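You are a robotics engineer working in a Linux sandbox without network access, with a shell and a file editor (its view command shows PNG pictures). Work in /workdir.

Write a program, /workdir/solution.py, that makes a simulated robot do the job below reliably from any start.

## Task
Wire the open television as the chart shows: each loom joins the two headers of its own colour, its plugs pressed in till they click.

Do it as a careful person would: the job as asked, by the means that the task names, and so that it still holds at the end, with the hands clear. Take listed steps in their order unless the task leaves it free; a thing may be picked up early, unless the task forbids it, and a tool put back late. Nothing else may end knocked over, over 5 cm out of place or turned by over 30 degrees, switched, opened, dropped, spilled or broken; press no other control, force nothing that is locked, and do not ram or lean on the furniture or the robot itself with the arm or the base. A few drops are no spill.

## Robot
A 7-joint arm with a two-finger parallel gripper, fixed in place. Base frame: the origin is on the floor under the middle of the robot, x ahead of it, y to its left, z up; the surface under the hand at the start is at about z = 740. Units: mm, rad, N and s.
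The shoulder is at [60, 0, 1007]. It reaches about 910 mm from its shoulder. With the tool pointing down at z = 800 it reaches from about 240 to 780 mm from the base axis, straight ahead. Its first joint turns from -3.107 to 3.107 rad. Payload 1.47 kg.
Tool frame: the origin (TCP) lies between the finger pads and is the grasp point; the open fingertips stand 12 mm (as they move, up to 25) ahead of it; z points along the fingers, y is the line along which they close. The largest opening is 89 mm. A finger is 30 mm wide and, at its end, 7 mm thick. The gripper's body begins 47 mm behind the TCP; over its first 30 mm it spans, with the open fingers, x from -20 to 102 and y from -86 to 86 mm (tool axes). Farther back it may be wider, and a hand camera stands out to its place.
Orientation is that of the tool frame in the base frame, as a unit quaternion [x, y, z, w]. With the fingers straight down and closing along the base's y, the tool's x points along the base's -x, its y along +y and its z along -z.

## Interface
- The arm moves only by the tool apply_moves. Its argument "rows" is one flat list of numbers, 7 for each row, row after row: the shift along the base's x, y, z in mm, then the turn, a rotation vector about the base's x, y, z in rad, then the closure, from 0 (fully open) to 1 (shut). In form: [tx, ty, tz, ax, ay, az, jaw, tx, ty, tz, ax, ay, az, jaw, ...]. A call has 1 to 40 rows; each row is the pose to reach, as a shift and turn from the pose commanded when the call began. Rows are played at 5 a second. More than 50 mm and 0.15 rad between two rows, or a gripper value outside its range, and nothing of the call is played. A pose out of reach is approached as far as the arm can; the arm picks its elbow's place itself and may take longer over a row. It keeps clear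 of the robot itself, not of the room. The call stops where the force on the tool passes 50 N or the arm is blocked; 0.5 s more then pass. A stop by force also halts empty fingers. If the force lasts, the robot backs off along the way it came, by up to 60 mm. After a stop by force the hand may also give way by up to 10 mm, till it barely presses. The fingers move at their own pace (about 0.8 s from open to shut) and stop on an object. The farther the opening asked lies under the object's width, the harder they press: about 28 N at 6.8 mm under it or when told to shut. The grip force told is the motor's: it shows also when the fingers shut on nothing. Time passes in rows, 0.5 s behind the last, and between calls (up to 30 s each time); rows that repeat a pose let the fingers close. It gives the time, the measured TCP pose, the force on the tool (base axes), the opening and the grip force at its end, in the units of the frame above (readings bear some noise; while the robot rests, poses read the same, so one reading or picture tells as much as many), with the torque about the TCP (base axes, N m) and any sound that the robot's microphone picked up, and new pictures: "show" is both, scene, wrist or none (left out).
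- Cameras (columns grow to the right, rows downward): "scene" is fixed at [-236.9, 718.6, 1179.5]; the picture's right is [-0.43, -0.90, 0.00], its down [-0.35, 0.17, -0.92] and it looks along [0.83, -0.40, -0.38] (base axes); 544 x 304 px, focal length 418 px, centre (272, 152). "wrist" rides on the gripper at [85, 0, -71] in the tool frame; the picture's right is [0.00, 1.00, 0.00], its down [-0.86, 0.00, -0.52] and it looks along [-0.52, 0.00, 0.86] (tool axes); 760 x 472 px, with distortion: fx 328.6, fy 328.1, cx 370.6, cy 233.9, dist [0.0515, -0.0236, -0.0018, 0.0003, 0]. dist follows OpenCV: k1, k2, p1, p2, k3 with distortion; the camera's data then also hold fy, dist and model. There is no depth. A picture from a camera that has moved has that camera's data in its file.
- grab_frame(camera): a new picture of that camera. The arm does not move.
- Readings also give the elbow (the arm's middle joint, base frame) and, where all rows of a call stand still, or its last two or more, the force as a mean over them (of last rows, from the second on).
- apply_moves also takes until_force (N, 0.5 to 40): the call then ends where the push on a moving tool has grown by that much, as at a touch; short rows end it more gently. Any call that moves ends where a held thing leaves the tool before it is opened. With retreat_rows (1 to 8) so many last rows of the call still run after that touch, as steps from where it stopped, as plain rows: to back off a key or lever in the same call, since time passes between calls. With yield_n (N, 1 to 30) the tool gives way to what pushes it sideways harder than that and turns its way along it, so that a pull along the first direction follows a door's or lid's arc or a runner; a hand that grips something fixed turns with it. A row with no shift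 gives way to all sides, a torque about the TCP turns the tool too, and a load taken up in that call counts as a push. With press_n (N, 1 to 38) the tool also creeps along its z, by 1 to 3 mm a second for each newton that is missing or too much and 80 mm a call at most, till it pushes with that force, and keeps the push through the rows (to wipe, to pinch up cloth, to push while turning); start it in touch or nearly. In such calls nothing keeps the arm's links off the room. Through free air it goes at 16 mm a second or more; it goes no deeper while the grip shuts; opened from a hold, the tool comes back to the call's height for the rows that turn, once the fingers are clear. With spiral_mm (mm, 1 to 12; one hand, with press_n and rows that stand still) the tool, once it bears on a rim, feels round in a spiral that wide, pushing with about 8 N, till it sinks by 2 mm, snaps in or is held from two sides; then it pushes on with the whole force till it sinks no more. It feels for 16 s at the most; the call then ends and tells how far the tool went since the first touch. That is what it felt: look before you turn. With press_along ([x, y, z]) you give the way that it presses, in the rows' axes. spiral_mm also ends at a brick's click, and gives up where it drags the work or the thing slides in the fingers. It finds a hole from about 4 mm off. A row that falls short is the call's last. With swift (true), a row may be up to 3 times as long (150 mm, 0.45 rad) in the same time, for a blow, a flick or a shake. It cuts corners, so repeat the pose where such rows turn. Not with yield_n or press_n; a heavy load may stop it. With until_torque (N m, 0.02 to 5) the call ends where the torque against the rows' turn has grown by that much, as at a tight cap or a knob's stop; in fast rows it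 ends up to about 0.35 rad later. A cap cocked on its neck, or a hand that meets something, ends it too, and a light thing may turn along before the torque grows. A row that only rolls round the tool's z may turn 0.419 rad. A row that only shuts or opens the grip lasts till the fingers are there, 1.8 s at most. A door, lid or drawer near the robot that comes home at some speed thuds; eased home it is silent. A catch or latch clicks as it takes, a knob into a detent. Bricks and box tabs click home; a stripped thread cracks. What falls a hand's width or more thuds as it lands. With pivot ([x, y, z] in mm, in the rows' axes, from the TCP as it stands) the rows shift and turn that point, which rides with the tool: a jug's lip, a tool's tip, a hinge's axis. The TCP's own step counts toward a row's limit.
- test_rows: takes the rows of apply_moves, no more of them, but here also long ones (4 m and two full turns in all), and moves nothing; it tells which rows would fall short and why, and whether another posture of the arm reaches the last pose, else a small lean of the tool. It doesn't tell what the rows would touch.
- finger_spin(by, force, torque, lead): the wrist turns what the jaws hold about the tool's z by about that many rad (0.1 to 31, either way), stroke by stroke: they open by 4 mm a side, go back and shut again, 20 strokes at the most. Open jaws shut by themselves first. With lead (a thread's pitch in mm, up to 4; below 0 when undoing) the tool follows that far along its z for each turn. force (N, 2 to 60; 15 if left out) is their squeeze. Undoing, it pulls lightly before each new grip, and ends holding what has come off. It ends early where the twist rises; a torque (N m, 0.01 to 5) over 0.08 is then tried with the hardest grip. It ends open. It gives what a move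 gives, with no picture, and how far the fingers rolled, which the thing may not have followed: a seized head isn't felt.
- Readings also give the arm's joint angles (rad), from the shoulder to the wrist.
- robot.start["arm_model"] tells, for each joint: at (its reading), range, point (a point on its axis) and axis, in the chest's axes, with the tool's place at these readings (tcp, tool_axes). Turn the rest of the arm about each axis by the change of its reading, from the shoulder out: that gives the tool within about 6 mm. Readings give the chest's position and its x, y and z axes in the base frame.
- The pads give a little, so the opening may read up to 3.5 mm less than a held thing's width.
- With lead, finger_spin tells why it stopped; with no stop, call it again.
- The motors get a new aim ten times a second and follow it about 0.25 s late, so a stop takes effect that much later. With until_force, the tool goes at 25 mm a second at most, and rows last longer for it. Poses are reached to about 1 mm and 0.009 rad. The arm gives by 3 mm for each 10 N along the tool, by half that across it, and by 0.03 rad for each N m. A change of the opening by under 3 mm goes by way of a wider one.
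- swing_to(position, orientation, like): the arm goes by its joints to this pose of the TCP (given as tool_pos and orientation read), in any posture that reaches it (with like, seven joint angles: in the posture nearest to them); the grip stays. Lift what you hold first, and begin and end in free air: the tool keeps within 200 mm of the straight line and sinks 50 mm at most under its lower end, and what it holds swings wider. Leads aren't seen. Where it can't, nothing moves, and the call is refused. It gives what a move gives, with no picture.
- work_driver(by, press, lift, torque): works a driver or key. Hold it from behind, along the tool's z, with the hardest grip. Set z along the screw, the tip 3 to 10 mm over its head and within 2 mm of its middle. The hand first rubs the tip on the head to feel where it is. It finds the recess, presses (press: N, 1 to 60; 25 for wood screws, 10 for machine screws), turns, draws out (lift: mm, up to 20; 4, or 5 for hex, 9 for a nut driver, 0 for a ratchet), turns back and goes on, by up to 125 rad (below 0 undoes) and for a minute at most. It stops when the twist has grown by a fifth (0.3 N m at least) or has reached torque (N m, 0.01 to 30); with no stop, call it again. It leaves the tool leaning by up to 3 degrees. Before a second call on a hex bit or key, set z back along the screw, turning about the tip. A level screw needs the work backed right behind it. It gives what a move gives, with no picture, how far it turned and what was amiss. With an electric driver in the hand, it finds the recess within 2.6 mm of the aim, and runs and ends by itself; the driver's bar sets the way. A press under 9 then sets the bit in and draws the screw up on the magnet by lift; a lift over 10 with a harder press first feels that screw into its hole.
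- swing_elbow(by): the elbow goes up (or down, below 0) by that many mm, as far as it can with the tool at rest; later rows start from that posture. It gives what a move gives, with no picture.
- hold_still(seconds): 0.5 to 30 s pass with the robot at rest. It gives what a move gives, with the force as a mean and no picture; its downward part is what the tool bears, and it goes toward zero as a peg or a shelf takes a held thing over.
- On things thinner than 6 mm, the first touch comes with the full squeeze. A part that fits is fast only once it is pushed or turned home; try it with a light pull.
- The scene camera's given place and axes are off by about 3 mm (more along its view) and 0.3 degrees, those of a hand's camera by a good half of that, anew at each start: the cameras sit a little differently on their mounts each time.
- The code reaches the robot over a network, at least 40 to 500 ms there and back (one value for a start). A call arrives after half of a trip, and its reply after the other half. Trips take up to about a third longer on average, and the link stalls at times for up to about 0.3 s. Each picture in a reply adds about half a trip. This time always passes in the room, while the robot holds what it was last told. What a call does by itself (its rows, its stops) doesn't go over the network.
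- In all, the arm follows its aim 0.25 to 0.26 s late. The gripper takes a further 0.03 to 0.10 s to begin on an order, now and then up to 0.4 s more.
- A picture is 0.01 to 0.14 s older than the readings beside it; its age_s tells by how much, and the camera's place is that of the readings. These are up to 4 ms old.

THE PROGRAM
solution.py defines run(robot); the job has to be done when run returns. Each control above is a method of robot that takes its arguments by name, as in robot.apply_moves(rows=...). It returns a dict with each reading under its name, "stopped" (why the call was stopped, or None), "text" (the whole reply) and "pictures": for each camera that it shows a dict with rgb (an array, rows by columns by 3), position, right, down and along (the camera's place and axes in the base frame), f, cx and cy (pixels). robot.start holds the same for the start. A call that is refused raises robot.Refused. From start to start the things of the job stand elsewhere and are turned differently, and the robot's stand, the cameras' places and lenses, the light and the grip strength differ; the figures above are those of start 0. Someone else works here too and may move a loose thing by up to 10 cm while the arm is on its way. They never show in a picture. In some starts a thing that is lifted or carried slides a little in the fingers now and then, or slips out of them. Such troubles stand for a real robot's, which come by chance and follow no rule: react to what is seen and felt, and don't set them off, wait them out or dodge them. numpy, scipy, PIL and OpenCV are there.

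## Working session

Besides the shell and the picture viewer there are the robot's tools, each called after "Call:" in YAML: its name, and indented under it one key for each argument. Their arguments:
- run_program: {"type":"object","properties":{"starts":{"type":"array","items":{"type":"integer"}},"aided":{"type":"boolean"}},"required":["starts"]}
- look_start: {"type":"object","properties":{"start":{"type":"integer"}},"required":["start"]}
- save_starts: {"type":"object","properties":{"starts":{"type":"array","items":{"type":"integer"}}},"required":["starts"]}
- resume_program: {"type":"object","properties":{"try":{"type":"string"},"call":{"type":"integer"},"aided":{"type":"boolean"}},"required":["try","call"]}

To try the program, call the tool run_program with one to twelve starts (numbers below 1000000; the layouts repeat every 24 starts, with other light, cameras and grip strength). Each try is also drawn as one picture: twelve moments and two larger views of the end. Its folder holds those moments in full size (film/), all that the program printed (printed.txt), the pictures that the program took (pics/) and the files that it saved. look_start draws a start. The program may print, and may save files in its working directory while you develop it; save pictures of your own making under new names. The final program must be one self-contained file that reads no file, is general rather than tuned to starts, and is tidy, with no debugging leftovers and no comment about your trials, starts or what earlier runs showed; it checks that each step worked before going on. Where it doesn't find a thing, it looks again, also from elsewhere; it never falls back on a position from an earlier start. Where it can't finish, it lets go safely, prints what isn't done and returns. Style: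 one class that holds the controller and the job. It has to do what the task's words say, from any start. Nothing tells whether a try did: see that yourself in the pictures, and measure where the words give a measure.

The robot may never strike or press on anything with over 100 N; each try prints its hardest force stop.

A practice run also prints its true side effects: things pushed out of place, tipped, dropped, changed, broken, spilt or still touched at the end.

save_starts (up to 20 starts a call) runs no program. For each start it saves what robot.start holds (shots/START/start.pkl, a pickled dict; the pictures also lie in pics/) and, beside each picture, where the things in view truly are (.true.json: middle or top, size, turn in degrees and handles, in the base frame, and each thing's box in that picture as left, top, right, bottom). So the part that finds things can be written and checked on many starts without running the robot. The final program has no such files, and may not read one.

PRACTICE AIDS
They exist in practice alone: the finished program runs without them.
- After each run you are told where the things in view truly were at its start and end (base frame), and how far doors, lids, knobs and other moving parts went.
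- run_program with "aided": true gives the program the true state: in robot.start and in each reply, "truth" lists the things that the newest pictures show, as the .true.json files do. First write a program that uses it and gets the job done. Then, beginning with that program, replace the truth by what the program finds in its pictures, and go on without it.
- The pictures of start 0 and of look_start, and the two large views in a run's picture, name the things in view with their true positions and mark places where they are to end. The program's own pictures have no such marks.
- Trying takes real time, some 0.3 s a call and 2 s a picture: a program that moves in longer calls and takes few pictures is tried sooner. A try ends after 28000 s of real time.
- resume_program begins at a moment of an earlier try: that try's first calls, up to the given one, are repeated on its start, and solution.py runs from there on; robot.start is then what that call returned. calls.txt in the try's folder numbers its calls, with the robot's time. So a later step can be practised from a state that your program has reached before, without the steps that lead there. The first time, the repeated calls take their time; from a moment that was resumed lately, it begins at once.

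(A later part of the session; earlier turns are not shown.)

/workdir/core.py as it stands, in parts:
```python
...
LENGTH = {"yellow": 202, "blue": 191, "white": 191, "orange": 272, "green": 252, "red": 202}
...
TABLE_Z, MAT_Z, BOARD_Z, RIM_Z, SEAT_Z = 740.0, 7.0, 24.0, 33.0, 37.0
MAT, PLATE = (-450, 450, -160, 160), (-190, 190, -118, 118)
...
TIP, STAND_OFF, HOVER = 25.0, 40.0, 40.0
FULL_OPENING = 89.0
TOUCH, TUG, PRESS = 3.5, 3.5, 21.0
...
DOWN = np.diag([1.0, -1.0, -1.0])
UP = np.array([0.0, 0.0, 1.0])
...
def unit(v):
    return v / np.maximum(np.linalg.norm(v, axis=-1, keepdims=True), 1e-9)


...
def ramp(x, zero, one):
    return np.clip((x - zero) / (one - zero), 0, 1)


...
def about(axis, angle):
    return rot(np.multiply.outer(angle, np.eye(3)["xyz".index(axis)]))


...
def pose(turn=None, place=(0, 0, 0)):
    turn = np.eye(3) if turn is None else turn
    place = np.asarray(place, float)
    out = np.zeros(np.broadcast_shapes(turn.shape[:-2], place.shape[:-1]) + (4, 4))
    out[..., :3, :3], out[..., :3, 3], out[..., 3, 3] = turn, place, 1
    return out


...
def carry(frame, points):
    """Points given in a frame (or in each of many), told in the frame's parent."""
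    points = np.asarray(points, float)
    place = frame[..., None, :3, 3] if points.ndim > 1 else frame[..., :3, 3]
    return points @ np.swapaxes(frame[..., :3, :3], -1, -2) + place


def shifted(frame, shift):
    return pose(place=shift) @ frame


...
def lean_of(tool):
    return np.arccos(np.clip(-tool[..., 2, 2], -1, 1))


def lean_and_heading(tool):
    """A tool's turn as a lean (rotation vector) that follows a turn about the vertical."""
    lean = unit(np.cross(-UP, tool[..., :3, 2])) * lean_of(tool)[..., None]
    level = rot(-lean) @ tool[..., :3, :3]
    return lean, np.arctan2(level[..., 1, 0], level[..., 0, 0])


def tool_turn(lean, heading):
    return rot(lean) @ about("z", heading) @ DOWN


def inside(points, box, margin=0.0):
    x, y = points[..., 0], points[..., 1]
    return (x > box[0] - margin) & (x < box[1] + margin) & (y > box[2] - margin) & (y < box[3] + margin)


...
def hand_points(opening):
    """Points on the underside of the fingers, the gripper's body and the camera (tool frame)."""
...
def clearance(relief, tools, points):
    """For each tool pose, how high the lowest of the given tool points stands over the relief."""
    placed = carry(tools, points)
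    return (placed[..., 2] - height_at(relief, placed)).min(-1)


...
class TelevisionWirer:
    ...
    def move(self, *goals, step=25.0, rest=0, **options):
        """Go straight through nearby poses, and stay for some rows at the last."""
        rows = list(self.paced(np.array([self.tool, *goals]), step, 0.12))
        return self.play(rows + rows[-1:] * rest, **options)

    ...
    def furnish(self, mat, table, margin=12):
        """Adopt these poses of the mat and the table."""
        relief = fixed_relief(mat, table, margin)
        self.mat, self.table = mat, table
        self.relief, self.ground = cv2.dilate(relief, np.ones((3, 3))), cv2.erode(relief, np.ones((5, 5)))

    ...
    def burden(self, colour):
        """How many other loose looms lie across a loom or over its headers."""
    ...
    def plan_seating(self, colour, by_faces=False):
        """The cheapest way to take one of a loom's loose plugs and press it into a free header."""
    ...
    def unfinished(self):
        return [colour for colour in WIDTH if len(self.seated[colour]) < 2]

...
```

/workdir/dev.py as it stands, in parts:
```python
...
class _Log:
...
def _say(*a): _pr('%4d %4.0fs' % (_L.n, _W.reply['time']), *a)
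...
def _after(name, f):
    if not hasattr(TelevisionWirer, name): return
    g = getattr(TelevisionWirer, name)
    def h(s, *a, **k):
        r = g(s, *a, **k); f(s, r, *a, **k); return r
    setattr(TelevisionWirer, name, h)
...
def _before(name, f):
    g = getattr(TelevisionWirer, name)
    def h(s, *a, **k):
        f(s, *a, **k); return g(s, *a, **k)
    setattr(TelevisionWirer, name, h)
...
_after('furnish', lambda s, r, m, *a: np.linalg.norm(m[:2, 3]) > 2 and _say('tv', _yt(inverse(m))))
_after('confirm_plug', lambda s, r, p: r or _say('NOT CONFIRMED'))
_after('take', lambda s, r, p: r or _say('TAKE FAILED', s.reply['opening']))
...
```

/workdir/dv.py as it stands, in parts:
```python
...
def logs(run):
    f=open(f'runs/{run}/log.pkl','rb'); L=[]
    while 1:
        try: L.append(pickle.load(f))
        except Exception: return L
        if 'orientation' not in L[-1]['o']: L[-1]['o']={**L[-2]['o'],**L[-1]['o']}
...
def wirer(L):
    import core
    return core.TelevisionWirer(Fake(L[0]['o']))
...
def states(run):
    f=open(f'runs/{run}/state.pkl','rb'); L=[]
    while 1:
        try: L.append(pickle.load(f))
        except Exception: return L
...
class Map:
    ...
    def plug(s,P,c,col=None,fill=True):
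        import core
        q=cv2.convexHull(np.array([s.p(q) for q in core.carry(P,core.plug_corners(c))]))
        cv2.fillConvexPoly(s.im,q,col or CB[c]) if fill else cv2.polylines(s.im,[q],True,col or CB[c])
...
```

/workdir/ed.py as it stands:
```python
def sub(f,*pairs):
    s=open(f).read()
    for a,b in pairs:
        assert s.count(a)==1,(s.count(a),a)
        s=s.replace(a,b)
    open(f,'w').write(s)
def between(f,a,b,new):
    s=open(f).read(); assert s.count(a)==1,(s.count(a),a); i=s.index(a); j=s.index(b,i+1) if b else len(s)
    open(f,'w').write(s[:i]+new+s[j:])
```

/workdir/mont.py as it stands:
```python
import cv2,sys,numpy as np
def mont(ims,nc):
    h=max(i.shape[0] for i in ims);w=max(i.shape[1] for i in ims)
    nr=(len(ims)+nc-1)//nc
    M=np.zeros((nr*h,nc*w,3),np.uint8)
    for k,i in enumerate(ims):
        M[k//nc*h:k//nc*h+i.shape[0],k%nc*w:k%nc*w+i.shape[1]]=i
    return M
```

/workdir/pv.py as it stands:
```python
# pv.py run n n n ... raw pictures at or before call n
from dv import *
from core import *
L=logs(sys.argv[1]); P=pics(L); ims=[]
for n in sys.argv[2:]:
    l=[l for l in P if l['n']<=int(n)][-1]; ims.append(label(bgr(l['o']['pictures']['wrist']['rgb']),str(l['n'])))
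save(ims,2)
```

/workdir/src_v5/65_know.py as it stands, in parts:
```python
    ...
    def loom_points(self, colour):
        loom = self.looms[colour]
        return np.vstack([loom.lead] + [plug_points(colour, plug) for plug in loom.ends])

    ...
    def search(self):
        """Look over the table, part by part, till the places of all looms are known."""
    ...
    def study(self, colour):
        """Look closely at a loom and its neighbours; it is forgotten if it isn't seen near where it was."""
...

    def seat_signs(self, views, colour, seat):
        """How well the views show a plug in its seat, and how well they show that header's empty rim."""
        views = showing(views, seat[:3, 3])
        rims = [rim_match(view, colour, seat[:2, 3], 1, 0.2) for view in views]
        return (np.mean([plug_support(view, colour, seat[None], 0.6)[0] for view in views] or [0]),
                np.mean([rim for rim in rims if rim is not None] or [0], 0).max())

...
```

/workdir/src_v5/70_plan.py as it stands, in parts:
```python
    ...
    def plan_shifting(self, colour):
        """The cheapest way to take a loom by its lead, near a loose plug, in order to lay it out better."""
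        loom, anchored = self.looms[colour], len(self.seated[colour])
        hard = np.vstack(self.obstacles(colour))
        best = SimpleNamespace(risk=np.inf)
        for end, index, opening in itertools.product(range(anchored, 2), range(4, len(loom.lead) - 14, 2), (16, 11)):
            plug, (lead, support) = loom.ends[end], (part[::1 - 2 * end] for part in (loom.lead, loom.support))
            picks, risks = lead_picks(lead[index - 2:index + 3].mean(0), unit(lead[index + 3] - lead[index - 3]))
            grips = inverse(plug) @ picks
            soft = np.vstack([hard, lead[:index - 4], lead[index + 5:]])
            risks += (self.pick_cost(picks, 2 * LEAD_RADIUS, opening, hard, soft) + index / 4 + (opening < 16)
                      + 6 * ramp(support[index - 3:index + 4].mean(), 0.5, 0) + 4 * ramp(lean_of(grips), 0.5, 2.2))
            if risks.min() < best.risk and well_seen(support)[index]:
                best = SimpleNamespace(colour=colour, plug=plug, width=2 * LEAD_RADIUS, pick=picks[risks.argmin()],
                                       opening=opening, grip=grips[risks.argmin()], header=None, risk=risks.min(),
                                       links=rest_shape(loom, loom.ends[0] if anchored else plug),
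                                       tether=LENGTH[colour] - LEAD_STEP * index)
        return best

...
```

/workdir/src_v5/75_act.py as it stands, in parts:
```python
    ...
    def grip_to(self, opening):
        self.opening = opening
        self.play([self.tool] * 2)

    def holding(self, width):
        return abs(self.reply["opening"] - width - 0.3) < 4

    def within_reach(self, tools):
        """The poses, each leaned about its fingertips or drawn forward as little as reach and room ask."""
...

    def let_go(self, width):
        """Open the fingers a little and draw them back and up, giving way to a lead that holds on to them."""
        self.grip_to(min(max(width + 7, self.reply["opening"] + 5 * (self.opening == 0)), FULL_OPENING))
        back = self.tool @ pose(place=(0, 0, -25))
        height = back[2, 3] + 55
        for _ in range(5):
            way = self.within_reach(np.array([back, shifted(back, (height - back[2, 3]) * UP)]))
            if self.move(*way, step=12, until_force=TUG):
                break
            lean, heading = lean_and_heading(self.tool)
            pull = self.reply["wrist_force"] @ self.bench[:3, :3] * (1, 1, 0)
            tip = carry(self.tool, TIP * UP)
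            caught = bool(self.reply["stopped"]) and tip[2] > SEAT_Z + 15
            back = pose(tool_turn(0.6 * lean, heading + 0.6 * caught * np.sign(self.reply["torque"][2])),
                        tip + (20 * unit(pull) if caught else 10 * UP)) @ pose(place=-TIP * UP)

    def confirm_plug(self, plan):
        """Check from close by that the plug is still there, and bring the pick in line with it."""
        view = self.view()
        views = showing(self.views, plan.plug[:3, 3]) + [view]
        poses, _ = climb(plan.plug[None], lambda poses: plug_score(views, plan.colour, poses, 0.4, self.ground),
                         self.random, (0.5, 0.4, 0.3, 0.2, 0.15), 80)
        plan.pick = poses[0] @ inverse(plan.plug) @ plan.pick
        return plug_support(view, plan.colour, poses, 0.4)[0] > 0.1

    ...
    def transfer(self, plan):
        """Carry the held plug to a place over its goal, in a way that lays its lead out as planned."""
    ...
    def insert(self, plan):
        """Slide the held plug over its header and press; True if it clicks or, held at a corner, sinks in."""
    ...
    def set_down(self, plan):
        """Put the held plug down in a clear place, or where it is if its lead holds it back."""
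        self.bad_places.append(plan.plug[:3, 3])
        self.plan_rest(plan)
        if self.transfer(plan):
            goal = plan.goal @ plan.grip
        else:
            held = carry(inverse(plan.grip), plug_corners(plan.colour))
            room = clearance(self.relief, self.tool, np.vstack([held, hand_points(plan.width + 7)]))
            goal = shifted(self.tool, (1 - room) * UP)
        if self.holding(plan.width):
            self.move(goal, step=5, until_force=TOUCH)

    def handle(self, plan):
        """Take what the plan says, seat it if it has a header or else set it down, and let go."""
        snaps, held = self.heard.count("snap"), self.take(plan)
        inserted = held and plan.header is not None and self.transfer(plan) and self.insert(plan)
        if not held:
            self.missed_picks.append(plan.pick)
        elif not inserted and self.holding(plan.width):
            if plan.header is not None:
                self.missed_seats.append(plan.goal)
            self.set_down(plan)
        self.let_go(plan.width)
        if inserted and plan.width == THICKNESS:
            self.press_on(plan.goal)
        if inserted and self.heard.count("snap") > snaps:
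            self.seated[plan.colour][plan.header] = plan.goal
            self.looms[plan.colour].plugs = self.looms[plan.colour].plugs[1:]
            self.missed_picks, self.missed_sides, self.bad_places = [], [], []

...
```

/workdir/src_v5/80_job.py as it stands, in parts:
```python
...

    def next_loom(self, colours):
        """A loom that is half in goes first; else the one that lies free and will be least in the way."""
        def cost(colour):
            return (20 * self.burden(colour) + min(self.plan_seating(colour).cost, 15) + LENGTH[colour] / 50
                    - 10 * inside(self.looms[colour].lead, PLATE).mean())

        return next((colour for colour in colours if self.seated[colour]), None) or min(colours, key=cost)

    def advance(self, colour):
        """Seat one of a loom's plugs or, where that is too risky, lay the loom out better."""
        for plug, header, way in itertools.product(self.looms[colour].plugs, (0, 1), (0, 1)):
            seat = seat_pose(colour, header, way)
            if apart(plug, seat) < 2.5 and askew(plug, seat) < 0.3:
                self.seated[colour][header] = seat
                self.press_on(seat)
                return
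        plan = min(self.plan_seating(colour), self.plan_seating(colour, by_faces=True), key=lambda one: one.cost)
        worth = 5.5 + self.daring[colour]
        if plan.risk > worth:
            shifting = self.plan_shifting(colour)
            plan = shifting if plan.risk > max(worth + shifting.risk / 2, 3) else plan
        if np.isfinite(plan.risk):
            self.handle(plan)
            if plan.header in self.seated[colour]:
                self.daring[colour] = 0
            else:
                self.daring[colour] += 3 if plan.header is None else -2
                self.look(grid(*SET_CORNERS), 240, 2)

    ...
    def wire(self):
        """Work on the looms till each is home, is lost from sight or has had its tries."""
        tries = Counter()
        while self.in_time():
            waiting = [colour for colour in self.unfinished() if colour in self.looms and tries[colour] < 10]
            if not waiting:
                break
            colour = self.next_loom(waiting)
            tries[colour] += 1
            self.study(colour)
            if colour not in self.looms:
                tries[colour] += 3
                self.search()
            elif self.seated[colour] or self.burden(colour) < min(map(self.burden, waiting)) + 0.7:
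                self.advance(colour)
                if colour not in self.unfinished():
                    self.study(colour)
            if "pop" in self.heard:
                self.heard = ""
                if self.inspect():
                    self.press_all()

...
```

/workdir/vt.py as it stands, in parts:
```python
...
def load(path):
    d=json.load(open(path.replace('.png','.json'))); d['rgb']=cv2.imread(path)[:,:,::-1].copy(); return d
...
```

View /workdir/v/a.png

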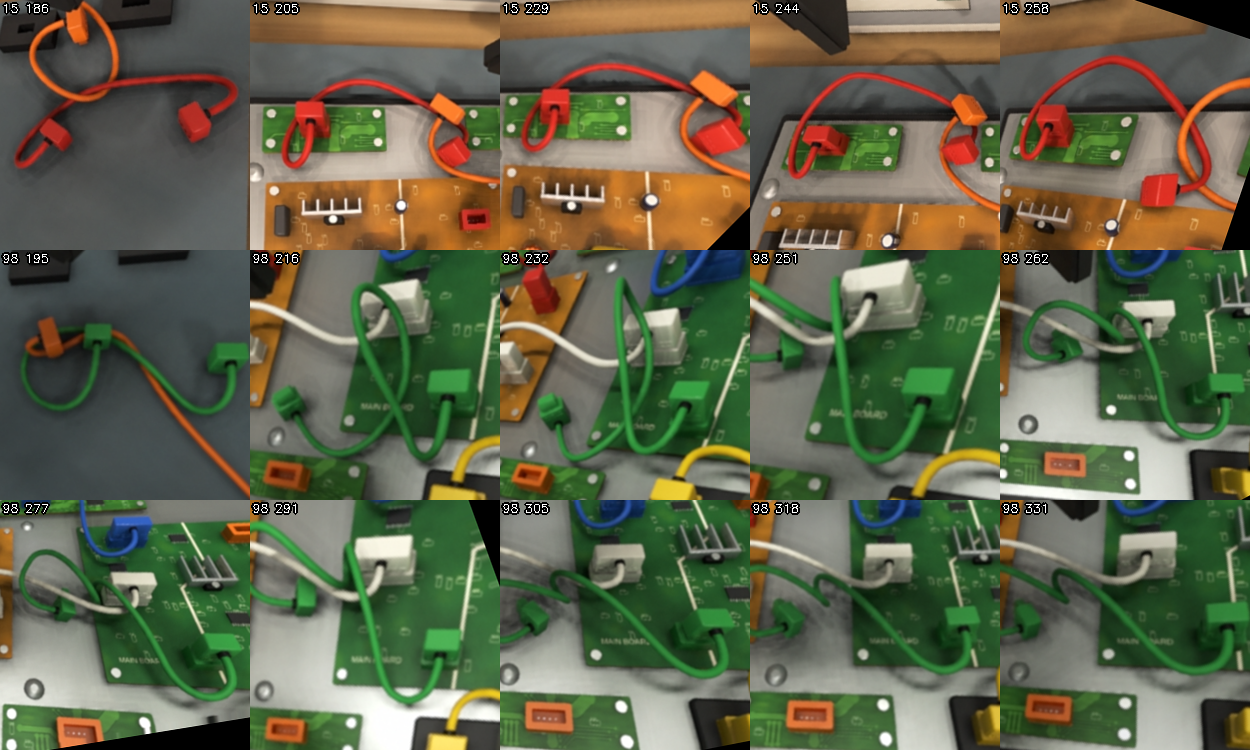

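```bash
cd /workdir && cat > /tmp/b.py <<'E'
from dv import *
from core import *
def cross(a,b):
    A=a.lead;B=b.lead; d=B[:,None]-A; h=np.linalg.norm(d[...,:2],axis=2); out=[]
    m=(h==ndimage.minimum_filter(h,9))&(h<5)
    return [(int(j),int(i),round(float(h[i,j]),1),round(float(d[i,j,2]),1)) for i,j in zip(*np.nonzero(m))]
for run,ns in (('021_start115',(28,186)),('021_start98',(41,195)),('019_start67',(38,)),('019_start50',(12,170))):
    S=states(run); W=wirer([pickle.load(open(f'runs/{run}/log.pkl','rb'))])
    for n in ns:
        s=[s for s in S if s['n']<=n and s['tag'] in('study','survey')][-1]
        W.bench=s['bench']; W.furnish(s['mat'],s['table']); W.looms=s['looms']; W.seated=s['seated']
        cs=[c for c in ('red','green','orange') if c in W.unfinished()]
        print(run,s['n'],{c:(round(W.burden(c),2),round(W.plan_seating(c).cost,1)) for c in cs})
        for a,b in itertools.combinations(cs,2): print('   ',b,'over',a,cross(W.looms[a],W.looms[b]))
E
./py /tmp/b.py; ./py pv.py 021_start115 184 185 186 27
```

```text
021_start115 28 {'red': (np.float64(1.0), np.float64(3.2)), 'green': (np.float64(0.0), np.float64(5.0)), 'orange': (np.float64(1.0), np.float64(19.7))}
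    green over red []
    orange over red [(27, 17, 1.4, 4.4), (23, 22, 1.1, -4.4)]
    orange over green []
021_start115 186 {'red': (np.float64(1.0), np.float64(3.3)), 'orange': (np.float64(1.0), np.float64(4.9))}
    orange over red [(26, 43, 1.8, -4.5), (21, 49, 0.7, 4.2)]
021_start98 41 {'red': (np.float64(0.0), np.float64(1.9)), 'green': (np.float64(0.0), np.float64(10.0)), 'orange': (np.float64(1.0), np.float64(5.6))}
    green over red []
    orange over red []
    orange over green [(17, 44, 0.9, -5.8)]
021_start98 195 {'green': (np.float64(0.0), np.float64(10.3)), 'orange': (np.float64(0.97), np.float64(4.0))}
    orange over green [(37, 2, 3.3, 9.0), (27, 11, 1.0, -0.1), (16, 23, 0.5, -2.4)]
019_start67 38 {'red': (np.float64(1.0), np.float64(3.3)), 'green': (np.float64(0.0), np.float64(5.0)), 'orange': (np.float64(0.55), np.float64(13.2))}
    green over red []
    orange over red [(26, 44, 1.6, -1.3), (21, 49, 1.2, 5.4)]
    orange over green []
019_start50 12 {'red': (np.float64(0.0), np.float64(1.8)), 'green': (np.float64(0.0), np.float64(9.6)), 'orange': (np.float64(1.0), np.float64(10.6))}
    green over red []
    orange over red []
    orange over green [(18, 44, 1.5, -4.1), (27, 54, 1.3, -5.3), (38, 64, 3.6, 11.0)]
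019_start50 167 {'green': (np.float64(0.0), np.float64(9.7)), 'orange': (np.float64(1.0), np.float64(3.8))}
    orange over green [(38, 2, 3.8, 11.4), (27, 11, 1.8, -1.0), (17, 22, 1.6, -4.0)]
```

View /workdir/v/a.png

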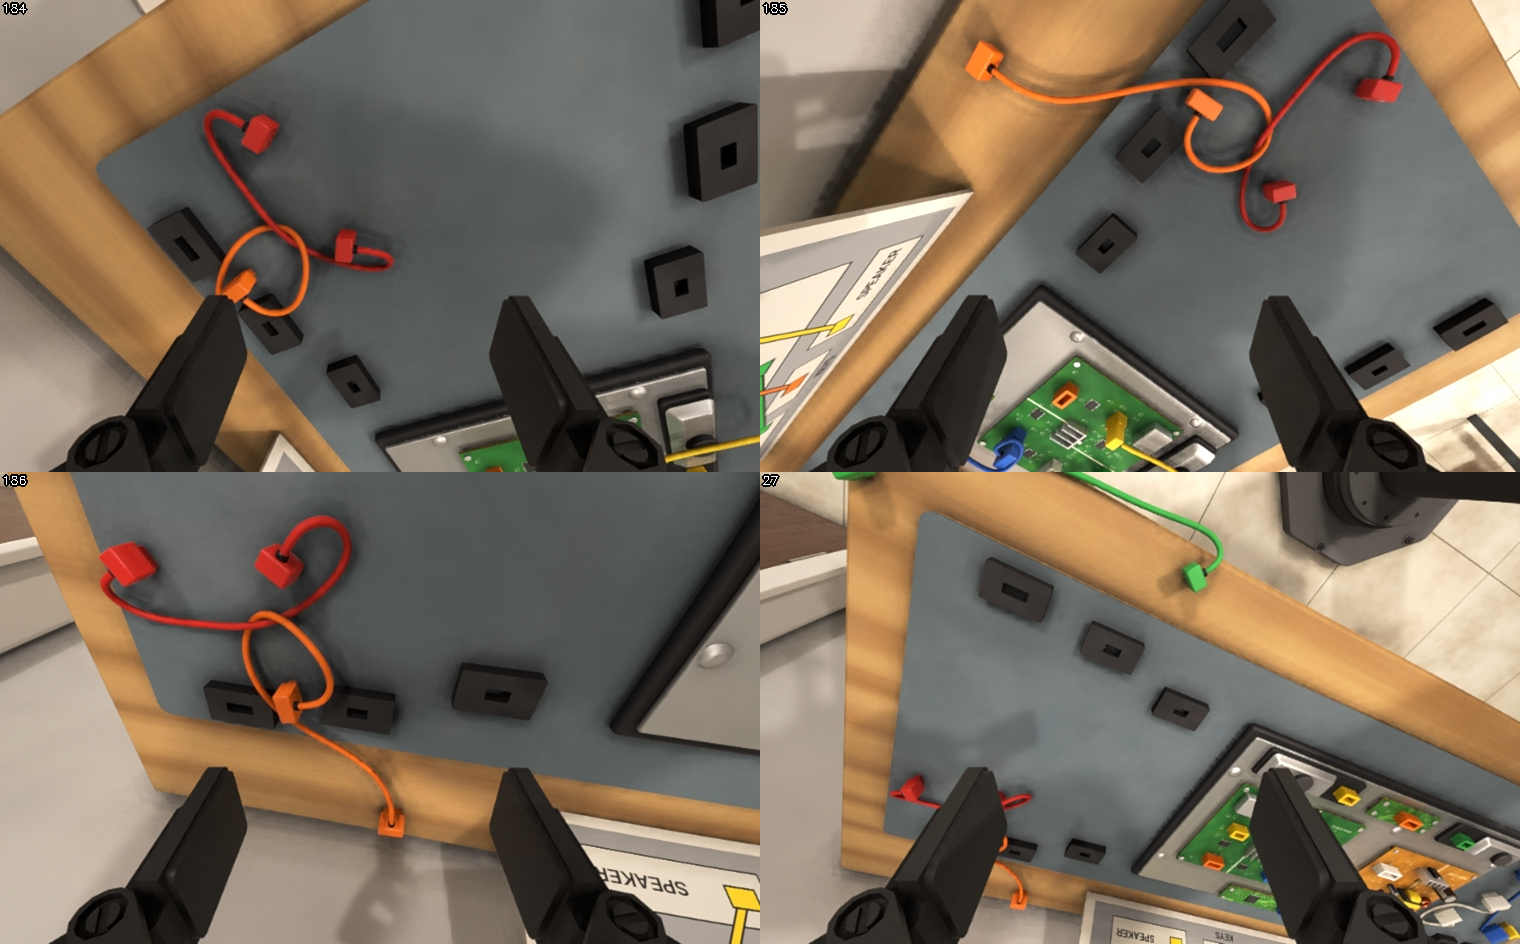

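```bash
cd /workdir
cat > /tmp/e.py <<'E'
from ed import *
between('src/75_act.py','    def let_go','    def confirm_plug','''    def let_go(self, width):
        """Open the fingers a little and draw them back and up, giving way to a lead that holds on to them."""
        self.grip_to(min(max(width + 7, self.reply["opening"] + 5 * (self.opening == 0)), FULL_OPENING))
        tips = self.tool @ pose(place=(0, 0, TIP - 25))
        height = tips[2, 3] + 55
        for _ in range(5):
            top = shifted(tips, (height - tips[2, 3]) * UP) @ pose(about("x", np.arctan2(tips[2, 1], -tips[2, 2])))
            way = self.within_reach(np.array([tips, top]) @ pose(place=-TIP * UP))
            free = self.move(*way, step=12, rest=3, until_force=TUG)
            pull = self.reply["wrist_force"] @ self.bench[:3, :3]
            if free and np.linalg.norm(pull) < 1.8:
                break
            lean, heading = lean_and_heading(self.tool)
            tip = carry(self.tool, TIP * UP)
            caught = (free or bool(self.reply["stopped"])) and tip[2] > SEAT_Z + 15
            self.opening = max(self.opening, 45 * caught)
            tips = pose(tool_turn(0.6 * lean, heading + 0.6 * caught * np.sign(self.reply["torque"][2])),
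                        tip + (20 * unit(pull * (1, 1, 0)) if caught else 10 * UP))

''')
sub('src/75_act.py',("""            room = clearance(self.relief, self.tool, np.vstack([held, hand_points(plan.width + 7)]))
            goal = shifted(self.tool, (1 - room) * UP)
""","""            tools = shifted(self.tool, np.linspace(0, (plan.pick - self.tool)[:3, 3] * (1, 1, 0), 6))
            room = clearance(self.relief, tools, np.vstack([held, hand_points(plan.width + 7)]))
            goal = shifted(tools, np.outer(1 - room, UP))[np.argmax(room > room.max() - 25)]
"""),
("""        inserted = held and plan.header is not None and self.transfer(plan) and self.insert(plan)
        if not held:
            self.missed_picks.append(plan.pick)
        elif not inserted and self.holding(plan.width):
""","""        brought = held and plan.header is not None and self.transfer(plan)
        inserted = brought and self.insert(plan)
        if not brought:
            self.missed_picks.append(plan.pick)
        if held and not inserted and self.holding(plan.width):
"""))
sub('src/70_plan.py',(" + 4 * ramp(lean_of(grips), 0.5, 2.2))","\n                      + 5 * np.maximum(lean_of(grips) - 0.5, 0) - 3 * np.maximum(lean_of(plug[:3, :3] @ DOWN) - 0.5, 0))"))
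sub('src/65_know.py',("    def seat_signs(",'''    def touching(self, colour):
        """The other loose looms that lie against a loom, and may come along when it is lifted."""
        near = cKDTree(self.loom_points(colour)[:, :2])
        return [other for other in self.looms if other != colour and not self.seated[other]
                and near.query(self.loom_points(other)[:, :2])[0].min() < 7]

    def seat_signs('''))
between('src/80_job.py','    def next_loom','    def advance','''    def next_loom(self, colours):
        """A loom that is half in goes first if none lies on it; else one that lies free and won't be in the way."""
        def cost(colour):
            return (20 * self.burden(colour) + min(self.plan_seating(colour).cost, 15) + LENGTH[colour] / 50
                    + 15 * len(self.seated[colour]) - 10 * inside(self.looms[colour].lead, PLATE).mean())

        begun = [colour for colour in colours if self.seated[colour] and self.burden(colour) < 0.5]
        return begun[0] if begun else min(colours, key=cost)

''')
sub('src/80_job.py',("""                tries[colour] += 3
                self.search()
            elif self.seated[colour] or self.burden(colour) < min(map(self.burden, waiting)) + 0.7:
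                self.advance(colour)
                if colour not in self.unfinished():
                    self.study(colour)
""","""                tries[colour] += 2
            elif self.burden(colour) < 0.5 or self.next_loom(waiting) == colour:
                disturbed = self.touching(colour)
                self.advance(colour)
                for other in disturbed + [colour] * (colour not in self.unfinished()):
                    self.study(other)
            if set(waiting) - set(self.looms):
                self.search()
"""))
sub('dev.py',("_after('confirm_plug'","_before('let_go', lambda s, w: setattr(s, '_n', _L.n))\n_after('let_go', lambda s, r, w: _L.n - s._n > 2 and _say('UNSNAG', _L.n - s._n - 2))\n_after('confirm_plug'"))
sub('pr.sh',("'FACE')","'FACE','UNSNAG')"))
E
./py /tmp/e.py; ./build.sh dev; cat > /tmp/m.py <<'E'
from dv import *
from core import *
for run in ('021_start115','021_start101','021_start113'):
    L=logs(run); F=[l['o']['wrist_force'] for l in L if 'look' in l['who'] and l['call']=='apply_moves']
    print(run,np.percentile(np.linalg.norm(F,axis=1),[50,90,99,100]),np.mean(F,0))
l=[l for l in L if 'insert' in l['who'] and 'until_force' in l['kw']][0]; print(l['o']['text'])
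T=pose(tool_turn(np.array([.6,-.3,0]),1.)); print((T@pose(about('x',np.arctan2(T[2,1],-T[2,2]))))[2])
E
./py /tmp/m.py
```

```text
1737 solution.py
021_start115 [0.75 1.25 1.67 1.77] [-0.04  0.01  0.01]
021_start101 [0.81 1.22 1.58 1.61] [ 0.11 -0.04 -0.02]
021_start113 [0.85 1.29 1.54 1.75] [-0.01 -0.08 -0.04]
time: 123.0
tool_pos: [393.0, 17.2, 810.2]
orientation: [1.0, 0.0, -0.003, 0.002]
wrist_force: [-1.1, -0.5, 0.3]
mean force: [0.34, 0.15, -0.06]
torque: [0.03, 0.0, 0.03]
opening: 13.8
grasp_force: 28.0
joint angles: [0.103, -0.147, -0.052, 2.721, -0.019, 0.572, 0.066]
elbow: [70.3, -0.4, 1306.0]
joints allow a turn about the tool's z of: [3.142, -3.142]
chest position: [-0.1, -0.0, 1006.9]
chest axes: [[1.0, 0.0, 0.0], [0.0, 1.0, 0.0], [0.0, 0.0, 1.0]]
[ 0.62  0.   -0.79  0.  ]
```

```bash
cd /workdir && cat > /tmp/e.py <<'E'
from ed import *
sub('src/75_act.py',('''pull = self.reply["wrist_force"] @ self.bench[:3, :3]
            if free and np.linalg.norm(pull) < 1.8:''','''pull = self.reply.get("mean force", self.reply["wrist_force"]) @ self.bench[:3, :3]
            if free and np.linalg.norm(pull) < 1.5:'''),
("        if not brought:\n","        if not (held if plan.header is None else brought):\n"))
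E
./py /tmp/e.py; ./build.sh dev; ./py /tmp/g.py 021_start115 | cut -c1-150; cat > /tmp/m.py <<'E'
from dv import *
L=logs('021_start113'); l=[l for l in L if 'insert' in l['who'] and 'until_force' in l['kw']][0]; print(repr(l['o']['mean force']))
E
./py /tmp/m.py
```

```text
1737 solution.py
021_start115 yellow cost 0.9 risk 0.0 lay 0.5 pull 0.00 | cost 1.2 risk 0.9 | shift 1.2 1.4 | t 5.6 0.3 [0. 0. 0.]
021_start115 blue cost 3.8 risk 0.0 lay 0.5 pull 0.15 | cost 3.8 risk 0.0 | shift 3.3 1.5 | t 6.1 0.4 [0. 0. 0.]
021_start115 white cost 4.2 risk 0.2 lay 0.5 pull 0.15 | cost 3.3 risk 0.0 | shift 3.3 3.9 | t 4.6 0.3 [0. 0. 0.]
021_start115 green cost 1.6 risk 0.0 lay 0.2 pull 0.00 | cost 2.3 risk 0.4 | shift 6.5 2.5 | t 2.9 0.4 [0. 0. 0.]
021_start115 red cost 3.2 risk 0.2 lay 0.9 pull 0.35 | cost 1.4 risk 0.0 | shift 7.1 3.3 | t 2.2 0.4 [0. 0. 0.]
021_start115 orange cost 13.3 risk 3.3 lay 0.2 pull 0.00 | cost 10.3 risk 7.4 | shift 3.5 1.0 | t 1.4 0.4 [0. 0. 0.]
[0.34, 0.15, -0.06]
```

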